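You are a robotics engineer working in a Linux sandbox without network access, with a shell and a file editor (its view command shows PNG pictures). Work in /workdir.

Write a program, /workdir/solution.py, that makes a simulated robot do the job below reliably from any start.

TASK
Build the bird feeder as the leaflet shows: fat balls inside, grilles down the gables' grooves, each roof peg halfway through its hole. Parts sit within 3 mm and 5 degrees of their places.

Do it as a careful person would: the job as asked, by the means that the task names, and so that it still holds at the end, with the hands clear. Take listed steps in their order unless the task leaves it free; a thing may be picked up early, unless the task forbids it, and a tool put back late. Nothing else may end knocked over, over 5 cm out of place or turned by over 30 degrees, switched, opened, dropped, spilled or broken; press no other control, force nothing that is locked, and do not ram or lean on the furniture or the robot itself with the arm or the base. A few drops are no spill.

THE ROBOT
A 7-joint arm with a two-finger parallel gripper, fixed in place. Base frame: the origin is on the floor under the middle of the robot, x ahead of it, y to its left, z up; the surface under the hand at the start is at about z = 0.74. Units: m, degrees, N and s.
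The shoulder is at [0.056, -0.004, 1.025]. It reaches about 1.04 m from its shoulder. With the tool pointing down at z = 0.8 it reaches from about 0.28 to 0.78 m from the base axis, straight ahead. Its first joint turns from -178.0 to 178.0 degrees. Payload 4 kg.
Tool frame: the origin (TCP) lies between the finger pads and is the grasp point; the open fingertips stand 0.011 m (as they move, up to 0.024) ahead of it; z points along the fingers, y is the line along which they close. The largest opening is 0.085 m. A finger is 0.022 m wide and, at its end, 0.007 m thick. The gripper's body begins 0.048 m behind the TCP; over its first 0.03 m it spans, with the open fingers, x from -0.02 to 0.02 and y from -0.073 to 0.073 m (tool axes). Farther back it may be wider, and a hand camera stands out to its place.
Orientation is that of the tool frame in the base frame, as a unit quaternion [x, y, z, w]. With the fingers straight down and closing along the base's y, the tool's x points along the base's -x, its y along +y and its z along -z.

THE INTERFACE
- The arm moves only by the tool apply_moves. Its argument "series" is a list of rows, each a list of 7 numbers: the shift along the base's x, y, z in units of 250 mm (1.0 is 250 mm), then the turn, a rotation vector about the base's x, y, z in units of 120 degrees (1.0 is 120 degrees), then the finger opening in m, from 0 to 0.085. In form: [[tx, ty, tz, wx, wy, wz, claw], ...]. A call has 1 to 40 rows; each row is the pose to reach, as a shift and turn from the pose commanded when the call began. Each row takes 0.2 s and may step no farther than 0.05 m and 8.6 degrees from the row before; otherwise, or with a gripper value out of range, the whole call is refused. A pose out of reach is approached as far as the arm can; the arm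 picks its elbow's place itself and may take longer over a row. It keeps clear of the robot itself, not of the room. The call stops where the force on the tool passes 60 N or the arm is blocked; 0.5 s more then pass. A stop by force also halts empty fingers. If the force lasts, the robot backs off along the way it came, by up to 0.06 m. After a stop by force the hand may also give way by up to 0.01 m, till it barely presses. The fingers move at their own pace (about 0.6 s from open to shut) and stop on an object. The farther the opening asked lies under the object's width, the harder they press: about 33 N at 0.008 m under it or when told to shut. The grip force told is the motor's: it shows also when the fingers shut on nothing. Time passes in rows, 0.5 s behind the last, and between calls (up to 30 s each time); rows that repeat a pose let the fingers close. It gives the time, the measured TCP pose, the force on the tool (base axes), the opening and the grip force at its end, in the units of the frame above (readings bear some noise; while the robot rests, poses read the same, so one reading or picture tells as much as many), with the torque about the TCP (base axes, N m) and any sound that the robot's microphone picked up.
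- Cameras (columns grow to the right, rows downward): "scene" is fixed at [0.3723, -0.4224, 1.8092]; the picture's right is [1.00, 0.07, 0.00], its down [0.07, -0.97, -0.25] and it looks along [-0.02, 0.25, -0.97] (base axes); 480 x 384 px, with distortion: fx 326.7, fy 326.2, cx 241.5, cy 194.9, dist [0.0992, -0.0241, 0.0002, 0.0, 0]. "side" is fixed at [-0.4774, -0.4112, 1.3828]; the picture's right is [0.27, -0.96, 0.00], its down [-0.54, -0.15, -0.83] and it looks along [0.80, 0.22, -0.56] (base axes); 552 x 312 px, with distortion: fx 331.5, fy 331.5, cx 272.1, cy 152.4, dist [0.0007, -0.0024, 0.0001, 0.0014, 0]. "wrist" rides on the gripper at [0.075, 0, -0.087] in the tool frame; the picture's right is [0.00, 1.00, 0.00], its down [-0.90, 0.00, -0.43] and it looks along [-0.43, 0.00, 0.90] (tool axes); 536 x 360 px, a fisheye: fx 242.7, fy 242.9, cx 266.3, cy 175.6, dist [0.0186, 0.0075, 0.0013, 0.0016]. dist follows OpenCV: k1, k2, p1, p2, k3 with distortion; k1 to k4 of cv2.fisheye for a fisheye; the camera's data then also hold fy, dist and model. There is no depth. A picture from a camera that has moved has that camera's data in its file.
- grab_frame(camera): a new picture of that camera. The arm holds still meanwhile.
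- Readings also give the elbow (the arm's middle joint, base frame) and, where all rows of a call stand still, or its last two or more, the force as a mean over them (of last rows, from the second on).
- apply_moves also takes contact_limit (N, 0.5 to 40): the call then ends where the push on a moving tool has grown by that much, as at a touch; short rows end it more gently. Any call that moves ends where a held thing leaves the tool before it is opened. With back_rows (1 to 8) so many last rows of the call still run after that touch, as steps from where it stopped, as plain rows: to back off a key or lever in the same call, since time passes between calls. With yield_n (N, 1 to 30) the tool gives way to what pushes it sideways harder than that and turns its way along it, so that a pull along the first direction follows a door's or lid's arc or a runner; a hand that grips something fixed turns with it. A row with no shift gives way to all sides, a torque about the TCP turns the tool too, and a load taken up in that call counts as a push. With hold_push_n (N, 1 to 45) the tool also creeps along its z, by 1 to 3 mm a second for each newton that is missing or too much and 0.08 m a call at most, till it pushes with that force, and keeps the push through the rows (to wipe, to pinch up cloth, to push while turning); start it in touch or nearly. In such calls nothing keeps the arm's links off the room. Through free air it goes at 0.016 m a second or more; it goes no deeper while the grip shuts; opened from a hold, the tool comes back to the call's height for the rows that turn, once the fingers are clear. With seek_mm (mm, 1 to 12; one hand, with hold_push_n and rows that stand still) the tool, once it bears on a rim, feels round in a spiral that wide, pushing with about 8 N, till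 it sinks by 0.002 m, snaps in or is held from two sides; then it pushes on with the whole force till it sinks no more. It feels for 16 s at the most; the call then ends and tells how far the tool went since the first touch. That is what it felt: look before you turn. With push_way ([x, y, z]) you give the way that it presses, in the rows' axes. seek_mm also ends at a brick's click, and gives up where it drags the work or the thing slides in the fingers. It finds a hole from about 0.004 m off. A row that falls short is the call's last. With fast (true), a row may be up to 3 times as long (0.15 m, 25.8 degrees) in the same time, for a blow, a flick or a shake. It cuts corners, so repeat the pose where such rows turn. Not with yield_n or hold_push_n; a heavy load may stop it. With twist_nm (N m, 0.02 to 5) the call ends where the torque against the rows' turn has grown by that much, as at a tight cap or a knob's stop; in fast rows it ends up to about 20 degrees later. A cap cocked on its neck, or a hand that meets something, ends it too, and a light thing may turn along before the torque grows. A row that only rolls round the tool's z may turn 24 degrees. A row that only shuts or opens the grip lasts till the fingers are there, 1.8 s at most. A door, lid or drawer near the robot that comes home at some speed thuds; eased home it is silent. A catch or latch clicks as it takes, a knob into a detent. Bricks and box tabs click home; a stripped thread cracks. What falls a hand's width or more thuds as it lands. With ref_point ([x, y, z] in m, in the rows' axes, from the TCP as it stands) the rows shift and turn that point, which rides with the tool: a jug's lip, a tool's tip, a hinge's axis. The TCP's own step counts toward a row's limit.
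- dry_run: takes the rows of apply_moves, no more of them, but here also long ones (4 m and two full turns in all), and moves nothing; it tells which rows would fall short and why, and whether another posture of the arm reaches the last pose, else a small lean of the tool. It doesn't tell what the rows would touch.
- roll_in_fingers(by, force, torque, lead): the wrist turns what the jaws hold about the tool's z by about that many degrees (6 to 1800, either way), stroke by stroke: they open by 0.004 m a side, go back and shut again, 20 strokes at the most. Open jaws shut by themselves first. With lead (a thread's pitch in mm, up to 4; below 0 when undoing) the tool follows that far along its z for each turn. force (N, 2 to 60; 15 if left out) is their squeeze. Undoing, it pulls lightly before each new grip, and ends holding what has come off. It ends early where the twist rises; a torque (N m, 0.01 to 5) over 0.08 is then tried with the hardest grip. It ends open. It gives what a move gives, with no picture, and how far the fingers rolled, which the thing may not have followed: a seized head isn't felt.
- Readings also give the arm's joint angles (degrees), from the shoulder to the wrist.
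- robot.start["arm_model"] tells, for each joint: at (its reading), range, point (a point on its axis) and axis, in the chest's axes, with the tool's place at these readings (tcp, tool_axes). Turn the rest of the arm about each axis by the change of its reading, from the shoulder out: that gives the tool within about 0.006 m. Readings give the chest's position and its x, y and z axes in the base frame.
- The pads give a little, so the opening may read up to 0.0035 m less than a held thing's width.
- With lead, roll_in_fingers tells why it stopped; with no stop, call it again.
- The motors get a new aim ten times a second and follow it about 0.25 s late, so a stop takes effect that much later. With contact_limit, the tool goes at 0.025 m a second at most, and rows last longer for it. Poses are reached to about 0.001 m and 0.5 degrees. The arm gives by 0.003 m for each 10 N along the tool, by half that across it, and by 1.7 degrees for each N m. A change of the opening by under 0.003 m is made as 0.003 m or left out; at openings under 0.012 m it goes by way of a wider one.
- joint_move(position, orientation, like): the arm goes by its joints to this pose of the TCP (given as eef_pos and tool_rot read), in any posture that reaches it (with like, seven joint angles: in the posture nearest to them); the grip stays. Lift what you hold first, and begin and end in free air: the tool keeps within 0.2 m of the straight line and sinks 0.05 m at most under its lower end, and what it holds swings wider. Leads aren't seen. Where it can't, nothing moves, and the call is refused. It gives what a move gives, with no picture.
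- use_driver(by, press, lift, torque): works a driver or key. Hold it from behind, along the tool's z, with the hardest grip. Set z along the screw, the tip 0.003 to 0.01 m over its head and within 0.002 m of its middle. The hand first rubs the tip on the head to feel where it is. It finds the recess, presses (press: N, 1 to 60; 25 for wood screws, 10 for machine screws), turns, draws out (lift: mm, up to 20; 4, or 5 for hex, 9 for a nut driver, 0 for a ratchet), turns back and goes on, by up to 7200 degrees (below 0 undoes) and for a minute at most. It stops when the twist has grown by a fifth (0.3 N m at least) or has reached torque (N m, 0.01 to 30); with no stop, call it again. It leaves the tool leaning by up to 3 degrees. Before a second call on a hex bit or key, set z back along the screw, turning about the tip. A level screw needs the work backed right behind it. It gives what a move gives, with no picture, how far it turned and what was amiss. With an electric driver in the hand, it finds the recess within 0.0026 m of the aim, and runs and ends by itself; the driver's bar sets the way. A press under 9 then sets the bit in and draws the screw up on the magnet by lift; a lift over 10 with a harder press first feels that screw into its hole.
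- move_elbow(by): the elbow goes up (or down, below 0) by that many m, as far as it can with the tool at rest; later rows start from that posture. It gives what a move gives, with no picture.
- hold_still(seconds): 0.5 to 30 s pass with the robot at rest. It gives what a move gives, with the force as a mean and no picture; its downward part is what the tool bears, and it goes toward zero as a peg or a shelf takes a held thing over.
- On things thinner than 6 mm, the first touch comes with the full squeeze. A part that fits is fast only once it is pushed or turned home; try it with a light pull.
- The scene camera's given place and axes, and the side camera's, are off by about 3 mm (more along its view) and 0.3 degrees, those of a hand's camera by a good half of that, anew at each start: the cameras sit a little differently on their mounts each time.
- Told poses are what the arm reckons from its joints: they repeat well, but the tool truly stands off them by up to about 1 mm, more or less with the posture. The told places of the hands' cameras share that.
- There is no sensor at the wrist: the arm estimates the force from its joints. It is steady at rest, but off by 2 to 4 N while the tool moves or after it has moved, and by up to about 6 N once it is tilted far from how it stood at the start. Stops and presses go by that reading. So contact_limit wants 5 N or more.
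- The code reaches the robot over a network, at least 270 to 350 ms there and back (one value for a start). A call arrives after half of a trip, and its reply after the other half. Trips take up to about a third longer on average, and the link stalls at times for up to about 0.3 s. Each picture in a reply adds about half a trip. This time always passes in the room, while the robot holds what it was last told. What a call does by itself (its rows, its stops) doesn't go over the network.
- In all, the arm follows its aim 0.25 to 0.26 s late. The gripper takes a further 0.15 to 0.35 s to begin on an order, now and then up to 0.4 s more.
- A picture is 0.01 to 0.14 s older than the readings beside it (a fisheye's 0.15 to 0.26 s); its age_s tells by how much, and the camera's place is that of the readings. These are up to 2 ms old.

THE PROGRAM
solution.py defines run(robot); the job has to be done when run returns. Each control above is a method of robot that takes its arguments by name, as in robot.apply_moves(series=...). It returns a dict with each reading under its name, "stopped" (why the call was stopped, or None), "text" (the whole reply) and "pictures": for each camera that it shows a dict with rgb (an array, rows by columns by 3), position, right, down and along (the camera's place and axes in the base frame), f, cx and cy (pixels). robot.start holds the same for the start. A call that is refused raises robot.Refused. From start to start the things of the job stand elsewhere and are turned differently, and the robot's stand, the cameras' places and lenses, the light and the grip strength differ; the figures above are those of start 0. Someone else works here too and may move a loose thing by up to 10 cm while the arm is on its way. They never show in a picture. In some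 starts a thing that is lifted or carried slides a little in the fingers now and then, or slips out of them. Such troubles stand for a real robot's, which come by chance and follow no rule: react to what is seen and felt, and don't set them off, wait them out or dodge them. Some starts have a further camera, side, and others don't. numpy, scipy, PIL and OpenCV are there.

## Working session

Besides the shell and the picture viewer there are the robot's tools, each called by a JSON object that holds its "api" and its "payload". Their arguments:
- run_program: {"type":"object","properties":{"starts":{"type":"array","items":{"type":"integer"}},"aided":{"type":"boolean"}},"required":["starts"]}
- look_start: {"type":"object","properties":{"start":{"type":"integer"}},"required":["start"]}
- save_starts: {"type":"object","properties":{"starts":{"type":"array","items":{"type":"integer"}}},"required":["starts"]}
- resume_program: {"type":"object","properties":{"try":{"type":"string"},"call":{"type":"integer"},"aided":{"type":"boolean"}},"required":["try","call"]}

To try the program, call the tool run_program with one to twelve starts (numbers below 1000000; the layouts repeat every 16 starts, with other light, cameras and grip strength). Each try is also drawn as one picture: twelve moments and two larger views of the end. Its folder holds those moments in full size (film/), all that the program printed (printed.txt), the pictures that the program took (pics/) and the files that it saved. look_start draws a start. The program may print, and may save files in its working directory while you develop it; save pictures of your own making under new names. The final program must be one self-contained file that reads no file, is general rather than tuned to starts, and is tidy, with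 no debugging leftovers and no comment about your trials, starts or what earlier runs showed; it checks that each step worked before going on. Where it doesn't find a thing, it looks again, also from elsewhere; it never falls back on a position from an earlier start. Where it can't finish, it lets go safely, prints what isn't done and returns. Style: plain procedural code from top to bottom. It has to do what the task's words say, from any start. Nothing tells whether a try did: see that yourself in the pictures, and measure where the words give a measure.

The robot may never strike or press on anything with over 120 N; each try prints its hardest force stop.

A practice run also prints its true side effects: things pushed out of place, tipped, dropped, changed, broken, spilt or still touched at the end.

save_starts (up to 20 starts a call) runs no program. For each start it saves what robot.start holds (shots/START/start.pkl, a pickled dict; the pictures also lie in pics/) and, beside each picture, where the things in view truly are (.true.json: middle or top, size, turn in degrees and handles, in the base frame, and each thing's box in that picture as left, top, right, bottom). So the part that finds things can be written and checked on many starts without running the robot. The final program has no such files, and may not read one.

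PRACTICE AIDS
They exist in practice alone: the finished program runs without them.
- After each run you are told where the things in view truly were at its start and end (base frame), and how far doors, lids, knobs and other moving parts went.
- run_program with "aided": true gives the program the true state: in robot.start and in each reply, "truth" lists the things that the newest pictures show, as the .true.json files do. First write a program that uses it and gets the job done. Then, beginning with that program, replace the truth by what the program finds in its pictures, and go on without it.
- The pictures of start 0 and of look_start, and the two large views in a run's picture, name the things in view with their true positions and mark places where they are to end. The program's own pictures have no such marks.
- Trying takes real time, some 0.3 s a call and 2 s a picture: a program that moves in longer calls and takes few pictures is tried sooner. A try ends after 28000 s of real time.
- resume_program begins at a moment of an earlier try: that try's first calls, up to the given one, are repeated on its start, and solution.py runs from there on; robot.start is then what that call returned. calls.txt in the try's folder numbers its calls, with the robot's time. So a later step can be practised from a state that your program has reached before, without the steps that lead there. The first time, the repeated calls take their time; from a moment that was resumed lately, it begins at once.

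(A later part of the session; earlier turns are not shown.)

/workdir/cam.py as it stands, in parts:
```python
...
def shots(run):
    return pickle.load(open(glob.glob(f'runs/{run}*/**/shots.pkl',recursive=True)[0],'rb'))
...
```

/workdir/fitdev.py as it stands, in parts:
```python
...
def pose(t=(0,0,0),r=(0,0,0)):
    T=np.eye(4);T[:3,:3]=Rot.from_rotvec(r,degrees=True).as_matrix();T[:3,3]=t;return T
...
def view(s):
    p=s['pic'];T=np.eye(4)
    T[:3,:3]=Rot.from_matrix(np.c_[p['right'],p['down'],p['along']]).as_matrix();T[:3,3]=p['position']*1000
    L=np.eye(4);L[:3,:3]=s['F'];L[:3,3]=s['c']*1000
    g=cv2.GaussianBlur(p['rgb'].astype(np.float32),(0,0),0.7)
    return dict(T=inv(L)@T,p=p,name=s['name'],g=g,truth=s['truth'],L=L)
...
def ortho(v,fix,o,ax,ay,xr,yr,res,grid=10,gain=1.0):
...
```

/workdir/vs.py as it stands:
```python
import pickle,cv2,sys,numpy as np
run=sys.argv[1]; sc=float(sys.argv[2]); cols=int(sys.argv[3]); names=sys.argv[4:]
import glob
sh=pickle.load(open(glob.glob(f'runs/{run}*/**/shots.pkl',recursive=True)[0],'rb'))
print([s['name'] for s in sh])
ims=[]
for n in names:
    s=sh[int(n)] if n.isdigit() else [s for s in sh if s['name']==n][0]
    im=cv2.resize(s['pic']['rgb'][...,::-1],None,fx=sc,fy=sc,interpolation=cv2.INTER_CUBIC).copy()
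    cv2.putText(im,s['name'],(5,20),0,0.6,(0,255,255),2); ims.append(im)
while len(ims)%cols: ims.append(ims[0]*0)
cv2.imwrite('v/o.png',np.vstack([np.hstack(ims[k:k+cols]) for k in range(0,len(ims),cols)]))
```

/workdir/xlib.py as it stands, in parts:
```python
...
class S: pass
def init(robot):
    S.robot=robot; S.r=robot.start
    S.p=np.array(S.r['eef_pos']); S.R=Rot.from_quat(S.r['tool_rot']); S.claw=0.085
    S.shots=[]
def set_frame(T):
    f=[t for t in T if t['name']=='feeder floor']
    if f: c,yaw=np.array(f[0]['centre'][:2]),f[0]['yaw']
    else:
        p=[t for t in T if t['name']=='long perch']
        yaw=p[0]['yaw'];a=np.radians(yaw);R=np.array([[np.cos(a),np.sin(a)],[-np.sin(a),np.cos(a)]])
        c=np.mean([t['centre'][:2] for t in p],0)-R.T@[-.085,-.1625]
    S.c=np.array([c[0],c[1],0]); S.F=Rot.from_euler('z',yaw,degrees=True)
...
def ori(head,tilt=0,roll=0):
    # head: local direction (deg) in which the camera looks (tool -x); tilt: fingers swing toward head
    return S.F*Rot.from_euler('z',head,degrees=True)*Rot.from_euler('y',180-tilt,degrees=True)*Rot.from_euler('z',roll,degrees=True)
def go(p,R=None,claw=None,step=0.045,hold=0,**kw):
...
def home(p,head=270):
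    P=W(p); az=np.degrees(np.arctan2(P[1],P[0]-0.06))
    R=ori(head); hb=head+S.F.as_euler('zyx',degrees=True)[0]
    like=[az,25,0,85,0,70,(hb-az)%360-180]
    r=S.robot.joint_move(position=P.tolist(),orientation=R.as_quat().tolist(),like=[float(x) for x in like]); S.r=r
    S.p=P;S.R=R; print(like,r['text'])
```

```bash
cd /workdir; grep -v "^    clock" runs/006*/printed.txt | tail -n +78 | grep -v "None$" | cut -c1-200 | head -42; grep -v "^    clock" runs/006*/printed.txt | grep "w 0.00\|w 0.01" | tail -22 | cut -c1-140;  python3 -c "
from cam import *
last=None
for i,s in enumerate(shots('006')):
    f=[(t['centre'][:2],t['yaw']) for t in s['truth'] if 'floor' in t['name']]
    if f!=last: print(i,s['name'],f)
    last=f
"; python3 vs.py 006 1.2 3 ghover rgrip rhover rin pgrip phover >/dev/null
```

```text
    rhover wire grille [ -0.7  31.8 143. ] 0 0 [0.879, 0.96]
    rhover wire grille [-273.7  -89.8   16. ] 0 0 [0.752, 0.832]
137.2 at [  4.5  32.4 122.2] err [ 4.5  1.4 37.2] [ 0.19  0.17 -0.33] F [-0.6, -0.6, 0.2] [0.16, 0.01, -0.01] w 0.004 29.0 stopped in row 16: the force on the tool changed by as much as was asked; the
    rin wire grille [-12.7  33.9  89. ] 0 41 [0.78, 0.95]
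    rin wire grille [-273.7  -89.8   16. ] 0 0 [0.752, 0.832]
    rdone wire grille [-11.3  33.9  85. ] -1 43 [0.775, 0.948]
    rdone wire grille [-273.7  -89.8   16. ] 0 0 [0.752, 0.832]
    rgrip wire grille [-11.3  33.9  85. ] -1 43 [0.775, 0.948]
    rgrip wire grille [-273.7  -89.8   16. ] 0 1 [0.752, 0.832]
    rlift wire grille [-11.3  33.9  85. ] -1 43 [0.775, 0.948]
    rlift wire grille [-274.4  -89.1  203. ] 0 0 [0.938, 1.019]
    rhover wire grille [-11.3  33.9  85. ] -1 43 [0.775, 0.948]
    rhover wire grille [  0.  -29.7 144. ] 0 0 [0.88, 0.96]
178.5 at [  1.3 -30.6  90.8] err [1.3 0.4 5.8] [ 0.08 -0.41  0.03] F [-1.6, -2.1, -3.1] [-0.02, -0.18, 0.04] w 0.004 29.2 stopped in row 22: the force on the tool changed by as much as was asked; the 
    rin wire grille [-12.7  33.9  85. ] -1 42 [0.775, 0.947]
    rin wire grille [  2.1 -29.   45. ] -1 1 [0.78, 0.862]
    rdone wire grille [-12.7  33.9  85. ] -1 42 [0.775, 0.947]
    rdone wire grille [  2.1 -29.   45. ] -1 1 [0.78, 0.862]
    pgrip long perch [ -85.6 -139.3   -9. ] 0 1 [0.762, 0.772]
    pgrip long perch [ -84.9 -185.3   -9. ] 0 0 [0.762, 0.772]
    plift long perch [ -85.6 -139.3  184. ] -1 1 [0.954, 0.965]
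    plift long perch [ -84.9 -185.3   -9. ] 0 0 [0.762, 0.772]
205.2 at [  9.4  82.8 103.1] err [ 9.4 16.8 48.1] [-0.    1.49  0.28] F [-2.7, -2.9, 1.8] [0.25, -0.17, 0.22] w 0.0096 32.9 stopped in row 4: the force on the tool passed its limit at 68 N (the readin
206.6 at [ 7.6 87.  99.9] err [ 7.6 21.  49.9] [-0.1   2.15  0.03] F [-2.3, -2.5, 1.7] [0.11, -0.07, 0.22] w 0.0096 32.6 stopped in row 2: the force on the tool passed its limit at 73 N (the readings 
208.1 at [ 8.3 86.2 94.8] err [ 8.3 20.2 44.8] [ 0.19  1.66 -0.08] F [-0.9, -0.1, -0.5] [0.01, -0.1, 0.13] w 0.0096 33.1 stopped in row 2: the force on the tool passed its limit at 67 N (the readings 
    phover long perch [ 0.  67.9 35. ] -1 2 [0.805, 0.817]
    phover long perch [ -84.9 -185.3   -9. ] 0 0 [0.762, 0.772]
    pin long perch [-2.8 60.8  8. ] 0 0 [0.778, 0.789]
    pin long perch [ -84.9 -185.3   -9. ] 0 0 [0.762, 0.772]
    pdone long perch [ -2.1  61.5 -19. ] 0 0 [0.752, 0.762]
    pdone long perch [ -84.9 -185.3   -9. ] 0 0 [0.762, 0.772]
    pgrip long perch [ -2.1  61.5 -19. ] 0 0 [0.752, 0.762]
    pgrip long perch [ -85.6 -184.6   -9. ] 0 1 [0.762, 0.772]
    plift long perch [ -2.1  61.5 -19. ] 0 0 [0.752, 0.762]
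    plift long perch [ -85.6 -184.6  184. ] -1 1 [0.954, 0.966]
243.9 at [ -0.1 -66.3  61.5] err [-0.1 -0.3 11.5] [0.77 0.67 0.69] F [-3.2, 2.7, 6.0] [0.02, -0.13, 0.34] w 0.004 28.2 stopped in row 1: the force on the tool passed its limit at 73 N (the readings ar
246.9 at [  0.2 -66.   61.4] err [ 0.2  0.  11.4] [1.   0.33 0.39] F [-4.3, 1.3, 5.8] [0.18, -0.36, 0.31] w 0.004 28.1 stopped in row 1: the force on the tool passed its limit at 63 N (the readings ar
    phover long perch [ -2.8  62.2 -19. ] 0 0 [0.752, 0.762]
    phover long perch [  0.7 -65.8 106. ] 0 73 [0.873, 0.89]
250.0 at [  0.2 -65.8  61.5] err [ 0.2  0.2 34.5] [0.75 0.31 0.54] F [-2.4, 2.4, 3.1] [-0.04, -0.26, 0.36] w 0.004 28.6 stopped in row 2: the force on the tool changed by as much as was asked; the com
    pin long perch [ -2.8  62.2 -19. ] 0 0 [0.752, 0.762]
    pin long perch [  0.7 -65.8 106. ] 0 73 [0.873, 0.891]
171.4 at [ -0.1 -31.2 190.4] err [-0.1 -0.2  0.4] [-0.   -0.   -0.33] F [-0.3, 0.4, -0.2] [0.04, -0.02, 0.13] w 0.004 29.0 None
172.5 at [  0.  -31.1 190.2] err [ 0.  -0.1  0.2] [ 0.   -0.    0.18] F [-0.4, 0.2, -0.6] [0.02, 0.04, 0.13] w 0.004 28.9 None
178.5 at [  1.3 -30.6  90.8] err [1.3 0.4 5.8] [ 0.08 -0.41  0.03] F [-1.6, -2.1, -3.1] [-0.02, -0.18, 0.04] w 0.004 29.2 stopped in row 22:
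196.2 at [ -84.6 -140.8    7.4] err [ 0.4 -0.8  0.4] [0.04 0.11 0.39] F [-2.0, 0.9, 0.7] [0.24, -0.01, 0.24] w 0.0096 33.1 None
198.5 at [ -85.3 -139.    49.8] err [-0.3  1.  -0.2] [-0.03 -0.36 -0.23] F [-0.7, 0.0, 0.5] [0.1, -0.02, 0.03] w 0.0096 32.9 None
205.2 at [  9.4  82.8 103.1] err [ 9.4 16.8 48.1] [-0.    1.49  0.28] F [-2.7, -2.9, 1.8] [0.25, -0.17, 0.22] w 0.0096 32.9 stopped in row 4
206.6 at [ 7.6 87.  99.9] err [ 7.6 21.  49.9] [-0.1   2.15  0.03] F [-2.3, -2.5, 1.7] [0.11, -0.07, 0.22] w 0.0096 32.6 stopped in row 2: t
208.1 at [ 8.3 86.2 94.8] err [ 8.3 20.2 44.8] [ 0.19  1.66 -0.08] F [-0.9, -0.1, -0.5] [0.01, -0.1, 0.13] w 0.0096 33.1 stopped in row 2: t
209.3 at [ 1.6 68.3 51.2] err [1.6 2.3 1.2] [ 0.63 -0.26 -0.23] F [1.0, -2.1, 0.1] [-0.06, 0.04, 0.15] w 0.0096 32.7 None
210.4 at [ 1.4 68.2 51.2] err [1.4 2.2 1.2] [ 0.38 -0.28  0.03] F [2.6, -6.1, 1.6] [-0.04, 0.12, 0.13] w 0.0096 32.9 None
211.5 at [ 1.3 67.8 51.6] err [1.3 1.8 1.6] [ 0.11 -0.04 -0.08] F [3.7, -8.3, 2.9] [0.02, 0.12, 0.09] w 0.0096 33.0 None
212.5 at [ 0.6 67.  50.1] err [0.6 1.  0.1] [ 0.21 -0.09 -0.08] F [4.2, -9.4, 3.8] [-0.06, -0.01, 0.13] w 0.0096 32.8 None
215.9 at [-2.5 60.2 23.4] err [-2.5 -5.8 -3.6] [-1.06  0.44  0.28] F [-0.4, -0.2, -0.3] [0.04, 0.11, 0.14] w 0.0096 32.3 None
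232.9 at [ -84.6 -186.2    6.8] err [ 0.4 -1.2 -0.2] [-0.09 -0.21  0.18] F [-1.7, 2.2, 0.1] [-0.05, 0.03, 0.34] w 0.0096 32.7 None
235.3 at [ -86.  -183.8   50.2] err [-1.   1.2  0.2] [ 0.06 -0.15 -0.08] F [-1.1, 0.3, -0.6] [0.02, -0.21, 0.19] w 0.0096 32.4 None
242.7 at [  0.4 -65.8  61.1] err [ 0.4  0.2 11.1] [0.79 0.42 0.43] F [-10.6, 8.8, 49.8] [-0.16, -0.45, 0.53] w 0.004 29.1 None
243.9 at [ -0.1 -66.3  61.5] err [-0.1 -0.3 11.5] [0.77 0.67 0.69] F [-3.2, 2.7, 6.0] [0.02, -0.13, 0.34] w 0.004 28.2 stopped in row 1: the
244.9 at [  0.  -66.   61.4] err [ 0.  -0.  11.4] [0.94 0.48 0.54] F [-9.9, 6.0, 32.3] [0.17, -0.47, 0.65] w 0.004 28.6 None
246.0 at [  0.3 -65.9  61. ] err [ 0.3  0.1 11. ] [0.92 0.12 0.28] F [-13.9, 10.6, 56.8] [0.0, -0.7, 0.62] w 0.004 28.5 None
246.9 at [  0.2 -66.   61.4] err [ 0.2  0.  11.4] [1.   0.33 0.39] F [-4.3, 1.3, 5.8] [0.18, -0.36, 0.31] w 0.004 28.1 stopped in row 1: the
248.0 at [  0.2 -65.8  61.3] err [ 0.2  0.2 11.3] [1.   0.33 0.54] F [-8.0, 4.3, 29.5] [-0.03, -0.43, 0.37] w 0.004 28.6 None
250.0 at [  0.2 -65.8  61.5] err [ 0.2  0.2 34.5] [0.75 0.31 0.54] F [-2.4, 2.4, 3.1] [-0.04, -0.26, 0.36] w 0.004 28.6 stopped in row 2: th
0 over [([0.396, -0.29], -135.0)]
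35 phover [([0.38, -0.266], -134.0)]
36 pin [([0.375, -0.261], -133.0)]
```

View /workdir/v/o.png

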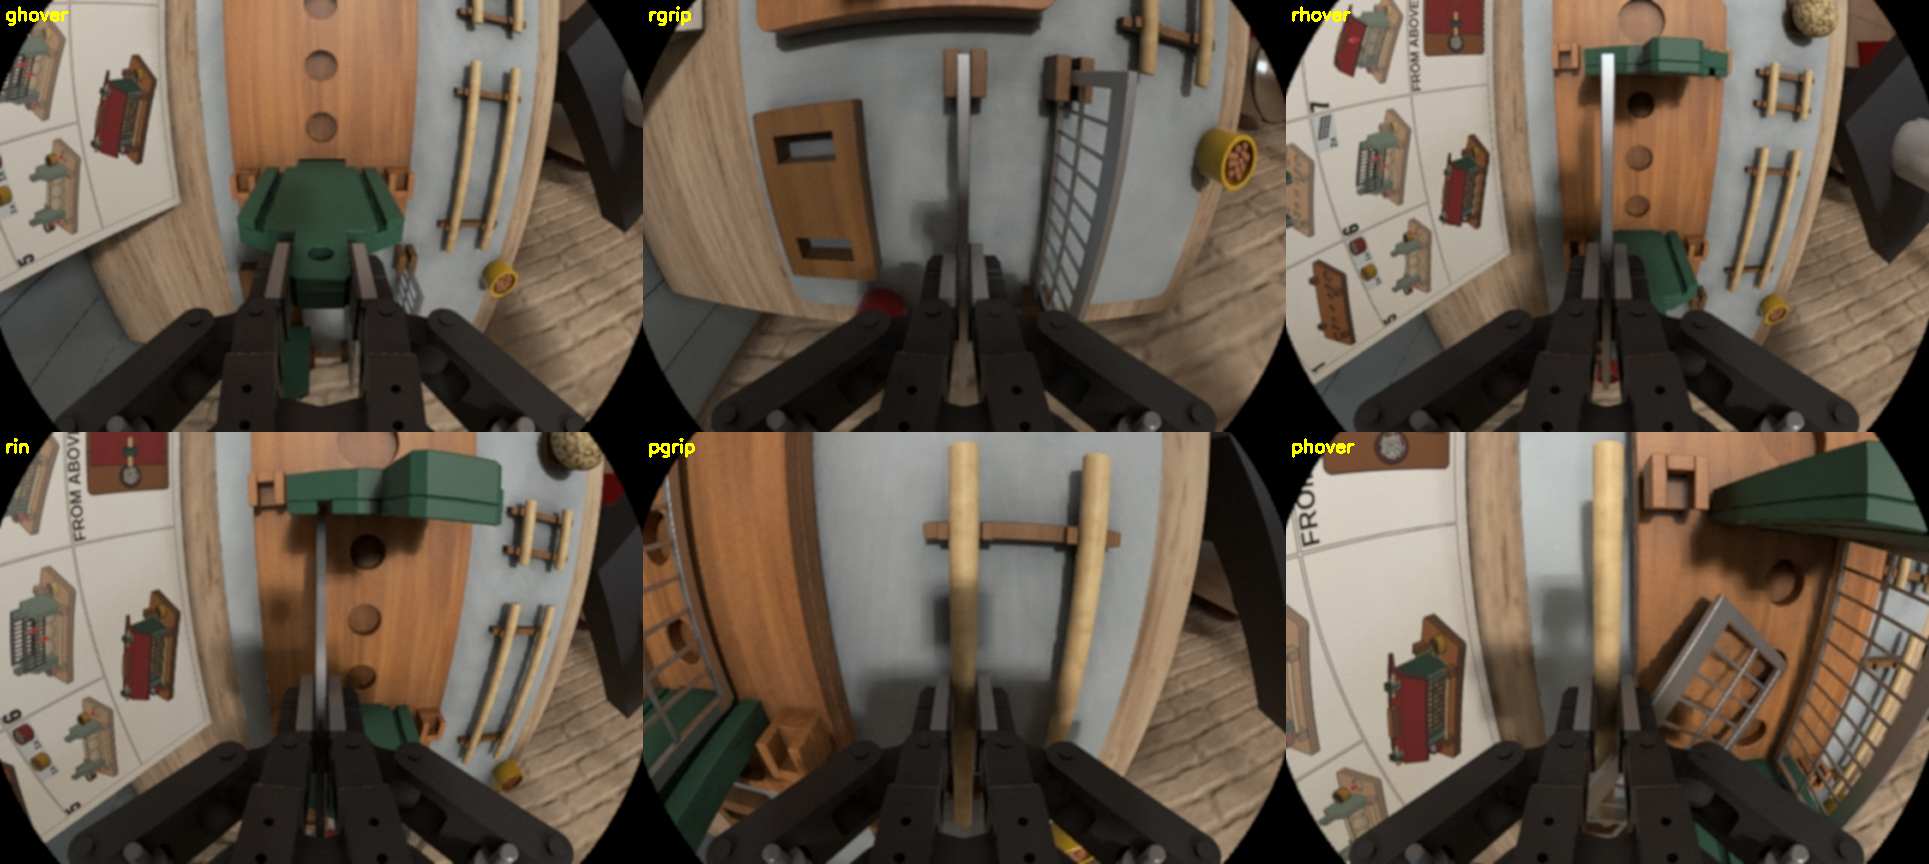

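```bash
cd /workdir; cat > x4.py <<'E'
def st(d,n=1,hold=0,**kw):
    d=S.F.apply(np.array(d)/1000)
    rows=[[*(d*k/n/0.25),0,0,0,.085] for k in range(1,n+1)];rows+=[rows[-1]]*hold
    r=S.robot.apply_moves(series=[[float(x) for x in a] for a in rows],**kw);S.p=S.p+d
    e=S.F.inv().apply(np.array(r['eef_pos'])-S.p)*1000;ew=S.F.inv().apply((Rot.from_quat(r['tool_rot'])*S.R.inv()).as_rotvec(degrees=True))
    return e,ew,r
def run(robot):
    init(robot); set_frame(robot.start['truth'])
    go([0.05,-0.1,1.1]); home([0.05,-0.1,1.1]); go([0,0,.95],ori(180))
    for name,d,n,h,k,kw in (('zero',[0,0,0],1,0,3,{}),('x.15',[.15,0,0],1,0,12,{}),('x-.15',[-.15,0,0],1,0,8,{}),('y.3',[0,.3,0],1,0,8,{}),('z-2',[0,0,-2],1,0,10,{}),('z-2 hold',[0,0,-2],1,5,6,{}),('z-5 cl',[0,0,-5],5,0,6,dict(contact_limit=8))):
        print(name)
        for i in range(k):
            e,ew,r=st(d,n,h,**kw); print('  ',e.round(1),ew.round(1),r['joint angles'])
    print(robot.hold_still(seconds=3)['eef_pos'],r['eef_pos'])
E
cat xlib.py x4.py > solution.py
```

```text
(no output)
```

{"api": "run_program", "payload": {"starts": [0], "aided": true}}

```text
start 0: the program ran to its end; ended at 88 s after 57 calls; force stops 0; side effects: none; picture: runs/007_start0/film.png
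truly, at the start (base frame, m): green gable middle [0.651, -0.12, 0.832], turned -135.0 degrees; wire grille middle [0.565, -0.071, 0.792], turned -135.0 degrees; short roof peg middle [0.242, -0.246, 0.767], turned -135.0 degrees; long perch middle [0.357, -0.131, 0.767], turned -135.0 degrees; sunflower seed cup middle [0.675, -0.054, 0.767], turned -81.0 degrees; green gable middle [0.601, -0.17, 0.832], turned 45.0 degrees; wire grille middle [0.526, -0.033, 0.792], turned -135.0 degrees; short roof peg middle [0.21, -0.214, 0.767], turned -135.0 degrees; long perch middle [0.325, -0.099, 0.767], turned -135.0 degrees; peanut cup middle [0.4, 0.03, 0.767], turned 1.0 degrees; fat ball middle [0.152, -0.279, 0.781], turned -135.0 degrees; fat ball middle [0.063, -0.31, 0.776], turned 135.0 degrees; fat ball middle [-0.01, -0.402, 0.776], turned 77.0 degrees; red feeder roof middle [0.194, -0.477, 0.78], turned -45.0 degrees; joinery board middle [0.357, -0.251, 0.759], turned -135.0 degrees; feeder floor middle [0.396, -0.29, 0.776], turned -135.0 degrees
truly, at the end (base frame, m): green gable middle [0.651, -0.12, 0.832], turned -135.0 degrees; wire grille middle [0.565, -0.071, 0.792], turned -135.0 degrees; short roof peg middle [0.242, -0.246, 0.767], turned -135.0 degrees; long perch middle [0.357, -0.131, 0.767], turned -135.0 degrees; sunflower seed cup middle [0.675, -0.054, 0.767], turned -81.0 degrees; green gable middle [0.601, -0.17, 0.832], turned 45.0 degrees; wire grille middle [0.526, -0.033, 0.792], turned -135.0 degrees; short roof peg middle [0.21, -0.214, 0.767], turned -135.0 degrees; long perch middle [0.325, -0.099, 0.767], turned -135.0 degrees; peanut cup middle [0.4, 0.03, 0.767], turned 1.0 degrees; fat ball middle [0.152, -0.279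, 0.781], turned -135.0 degrees; fat ball middle [0.063, -0.31, 0.776], turned 135.0 degrees; fat ball middle [-0.01, -0.402, 0.776], turned 77.0 degrees; red feeder roof middle [0.194, -0.477, 0.78], turned -45.0 degrees; feeder floor middle [0.396, -0.29, 0.776], turned -135.0 degrees; joinery board middle [0.357, -0.251, 0.759], turned -135.0 degrees
 [-0.2 -0.1  0. ] [-0.1 -0.1  0. ] [-46.7, 24.1, -8.1, 94.6, 3.8, 61.8, -97.4]
   [-0.2 -0.4  0. ] [-0.1 -0.1  0. ] [-46.7, 24.2, -8.1, 94.6, 3.8, 61.8, -97.4]
   [-0.2 -0.7  0. ] [-0.1 -0.1  0. ] [-46.7, 24.2, -8.1, 94.6, 3.8, 61.8, -97.4]
   [-0.2 -1.   0. ] [-0.1 -0.1  0. ] [-46.7, 24.2, -8.1, 94.6, 3.8, 61.8, -97.4]
   [-0.   0.5  0.1] [-0.1 -0.1  0. ] [-46.6, 24.3, -8.1, 94.3, 3.8, 61.9, -97.4]
   [-0.   0.   0.1] [-0.1 -0.1  0. ] [-46.6, 24.3, -8.1, 94.3, 3.8, 61.9, -97.4]
   [-0.  -0.3  0. ] [-0.1 -0.1  0. ] [-46.6, 24.3, -8.1, 94.3, 3.8, 61.9, -97.4]
   [-0.  -0.6  0. ] [-0.1 -0.1  0. ] [-46.6, 24.3, -8.1, 94.3, 3.8, 61.9, -97.4]
z-2
   [-0.2 -0.6 -0.2] [-0.3 -0.1  0. ] [-46.6, 24.5, -8.0, 94.5, 3.8, 61.5, -97.4]
   [-0.2 -0.1 -0.2] [-0.1 -0.1  0. ] [-46.6, 24.6, -8.0, 94.7, 3.8, 61.2, -97.4]
   [-0.2 -0.3 -0.6] [-0.3 -0.1  0. ] [-46.5, 24.8, -7.9, 94.9, 3.9, 60.8, -97.4]
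   [-0.2 -0.5 -0.6] [-0.3 -0.1  0. ] [-46.5, 24.9, -7.9, 95.1, 3.9, 60.5, -97.5]
   [-0.2 -0.3 -0.2] [-0.3 -0.1  0. ] [-46.5, 25.0, -7.9, 95.3, 3.9, 60.2, -97.5]
   [-0.3 -0.1 -0.4] [-0.3 -0.1  0. ] [-46.4, 25.2, -7.8, 95.5, 3.9, 59.9, -97.5]
   [-0.3 -0.4  0. ] [-0.1 -0.1  0. ] [-46.4, 25.3, -7.8, 95.7, 3.9, 59.5, -97.5]
   [-0.4 -0.2 -0.3] [-0.1 -0.1  0. ] [-46.4, 25.4, -7.7, 95.9, 3.9, 59.2, -97.5]
   [-0.2 -0.3 -0.1] [-0.3 -0.1  0. ] [-46.4, 25.6, -7.7, 96.1, 3.9, 58.9, -97.5]
   [-0.2 -0.5 -0.2] [-0.3 -0.1  0. ] [-46.3, 25.7, -7.7, 96.3, 3.9, 58.6, -97.5]
z-2 hold
   [-0.6 -0.3  0.1] [-0.1 -0.1  0. ] [-46.3, 25.8, -7.6, 96.4, 3.9, 58.2, -97.5]
   [-0.5 -0.3 -0.1] [-0.1 -0.1  0. ] [-46.3, 26.0, -7.6, 96.6, 4.0, 57.9, -97.5]
   [-0.4 -0.1 -0.2] [-0.1 -0.1  0. ] [-46.2, 26.2, -7.5, 96.8, 4.0, 57.5, -97.5]
   [-0.5  0.  -0.2] [-0.1 -0.1  0. ] [-46.2, 26.3, -7.5, 97.0, 4.0, 57.2, -97.6]
   [-0.2 -0.1 -0.1] [-0.1 -0.1  0. ] [-46.2, 26.5, -7.5, 97.1, 4.0, 56.9, -97.6]
   [-0.4  0.1 -0.2] [-0.3 -0.   0. ] [-46.1, 26.6, -7.4, 97.3, 4.0, 56.6, -97.6]
z-5 cl
   [ 0.3 -0.2 -0.1] [-0.3 -0.   0. ] [-46.2, 27.0, -7.3, 97.8, 4.0, 55.7, -97.5]
   [ 0.  -0.5  0.2] [-0.3 -0.   0.2] [-46.1, 27.3, -7.2, 98.2, 4.1, 55.0, -97.5]
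   [ 0.  -0.1 -0.5] [-0.3 -0.   0.2] [-46.0, 27.8, -7.1, 98.6, 4.1, 54.1, -97.6]
   [ 0.  -0.1 -0.3] [-0.3 -0.   0.2] [-45.9, 28.2, -7.0, 99.0, 4.1, 53.3, -97.6]
   [-0.2  0.4  0. ] [-0.3 -0.   0.2] [-45.8, 28.6, -6.9, 99.3, 4.2, 52.6, -97.6]
   [ 0.   0.2 -0.5] [-0.3 -0.   0.2] [-45.7, 29.1, -6.7, 99.7, 4.2, 51.7, -97.6]
[0.3976, -0.2925, 0.8876] [0.3974, -0.2923, 0.8875]
```

```bash
cd /workdir; tail -n 62 runs/007*/printed.txt | head -32
```

```text
at [ -0.3   0.  950. ] err [0.2 0.2 0. ] F [-1.4, -0.2, 1.0] w 0.0852 q [-46.5, 24.2, -8.1, 94.6, 3.8, 61.8, -97.7] elbow [  42. -271. 1409.] []
zero
   [-0.1 -0.2  0.3] [-0.1 -0.1  0. ] [-46.6, 24.1, -8.1, 94.7, 3.8, 61.7, -97.5]
   [-0.1 -0.2  0.2] [-0.1 -0.1  0. ] [-46.6, 24.1, -8.2, 94.7, 3.8, 61.7, -97.5]
   [-0.1 -0.2  0.2] [-0.1 -0.1  0. ] [-46.6, 24.1, -8.1, 94.7, 3.8, 61.7, -97.5]
x.15
   [-0.2 -0.2  0.2] [-0.1 -0.1  0. ] [-46.6, 24.1, -8.2, 94.7, 3.8, 61.7, -97.5]
   [-0.4 -0.2  0.2] [-0.1 -0.1  0. ] [-46.6, 24.1, -8.1, 94.7, 3.8, 61.7, -97.5]
   [-0.5 -0.2  0.2] [-0.1 -0.1  0. ] [-46.6, 24.1, -8.1, 94.7, 3.8, 61.7, -97.5]
   [-0.7 -0.2  0.2] [-0.1 -0.1  0. ] [-46.6, 24.1, -8.1, 94.7, 3.8, 61.7, -97.5]
   [-0.1  0.6  0.2] [-0.1 -0.1  0. ] [-46.7, 24.2, -8.1, 94.6, 3.8, 61.8, -97.4]
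   [-0.5  0.6  0.2] [-0.1 -0.1  0. ] [-46.7, 24.2, -8.1, 94.6, 3.8, 61.8, -97.4]
   [-0.6  0.6  0.2] [-0.1 -0.1  0. ] [-46.7, 24.2, -8.1, 94.6, 3.8, 61.8, -97.4]
   [ 0.1 -0.2  0. ] [-0.1 -0.1  0. ] [-46.8, 24.1, -8.1, 94.7, 3.8, 61.7, -97.3]
   [-0.2 -0.1  0. ] [-0.1 -0.1  0. ] [-46.8, 24.1, -8.1, 94.7, 3.8, 61.7, -97.3]
   [-0.4 -0.1  0. ] [-0.1 -0.1  0. ] [-46.8, 24.1, -8.1, 94.7, 3.8, 61.7, -97.3]
   [-0.4 -0.2  0. ] [-0.1 -0.1  0. ] [-46.8, 24.1, -8.1, 94.7, 3.8, 61.7, -97.3]
   [-0.7 -0.1  0. ] [-0.1 -0.1  0. ] [-46.8, 24.1, -8.1, 94.7, 3.8, 61.7, -97.3]
x-.15
   [-0.5 -0.1  0. ] [-0.1 -0.1  0. ] [-46.8, 24.1, -8.1, 94.7, 3.8, 61.7, -97.3]
   [-0.4 -0.1  0. ] [-0.1 -0.1  0. ] [-46.8, 24.1, -8.1, 94.7, 3.8, 61.7, -97.3]
   [-0.2 -0.1  0. ] [-0.1 -0.1  0. ] [-46.8, 24.1, -8.1, 94.7, 3.8, 61.7, -97.3]
   [-0.1 -0.1  0. ] [-0.1 -0.1  0. ] [-46.8, 24.1, -8.1, 94.7, 3.8, 61.7, -97.3]
   [ 0.1 -0.1  0. ] [-0.1 -0.1  0. ] [-46.8, 24.1, -8.1, 94.7, 3.8, 61.7, -97.3]
   [ 0.2 -0.1  0. ] [-0.1 -0.1  0. ] [-46.8, 24.1, -8.1, 94.7, 3.8, 61.7, -97.3]
   [-0.5  0.3  0.1] [-0.1 -0.1  0. ] [-46.7, 24.1, -8.1, 94.6, 3.8, 61.8, -97.4]
   [-0.2  0.2  0. ] [-0.1 -0.1  0. ] [-46.7, 24.2, -8.1, 94.6, 3.8, 61.8, -97.4]
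y.3
   [-0.2 -0.1  0. ] [-0.1 -0.1  0. ] [-46.7, 24.1, -8.1, 94.6, 3.8, 61.8, -97.4]
   [-0.2 -0.4  0. ] [-0.1 -0.1  0. ] [-46.7, 24.2, -8.1, 94.6, 3.8, 61.8, -97.4]
   [-0.2 -0.7  0. ] [-0.1 -0.1  0. ] [-46.7, 24.2, -8.1, 94.6, 3.8, 61.8, -97.4]
   [-0.2 -1.   0. ] [-0.1 -0.1  0. ] [-46.7, 24.2, -8.1, 94.6, 3.8, 61.8, -97.4]
```

```bash
cd /workdir; cat > m5.py <<'E'
from fitdev import *
V={s['name']:view(s) for s in shots('004')}
fix=pose([0.29,1.246,-0.313],[.1,.03,-.01])
X,Y,Z=np.eye(3)
a=[ortho(V['k180'],fix,[62.5,0,0],Y,Z,(-205,-120),(745,780),.125,5,2.2),ortho(V['p180'],fix,[-147,0,0],Y,Z,(-205,-120),(745,780),.125,5,2.2)]
b=[ortho(V['gr270'],fix,[0,0,778],X,Y,(-380,-40),(-210,-10),.5,10,1.6),ortho(V['k270'],fix,[0,0,763],X,Y,(-60,280),(-270,-70),.5,10,1.6)]
# fingertip: plane x=+11 of the tool
M=np.eye(4);M[:3,:3]=np.c_[[0,1,0],[-.9018,0,-.4321],[-.4321,0,.9018]];M[:3,3]=[75,0,-87]
c=[]
for n in ('over','w0.04','w0.01','w0.0'):
    v=dict(V[n]);v['T']=M
    c.append(ortho(v,fix,[11,0,0],Y,Z,(-10,75),(-60,30),.25,5,3))
cv2.imwrite('v/o.png',np.vstack([np.hstack(a),np.hstack(b),np.hstack(c)]))
Ms=[]
for i in range(32):
    s=pickle.load(open(f'shots/{i}/start.pkl','rb'));p=s['pictures']['wrist'];R=Rot.from_quat(s['tool_rot']).as_matrix()
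    Ms.append(np.c_[R.T@np.c_[p['right'],p['down'],p['along']],R.T@(p['position']-s['eef_pos'])*1000])
np.set_printoptions(precision=4);print(np.mean(Ms,0),np.std(Ms,0))
E
python3 m5.py
```

```text
[[  0.0004  -0.9026  -0.4305  74.9829]
 [  1.       0.0003   0.0002  -0.1273]
 [ -0.      -0.4305   0.9026 -87.344 ]] [[0.0012 0.0005 0.001  0.3053]
 [0.     0.0011 0.001  0.2719]
 [0.001  0.001  0.0005 0.1509]]
```

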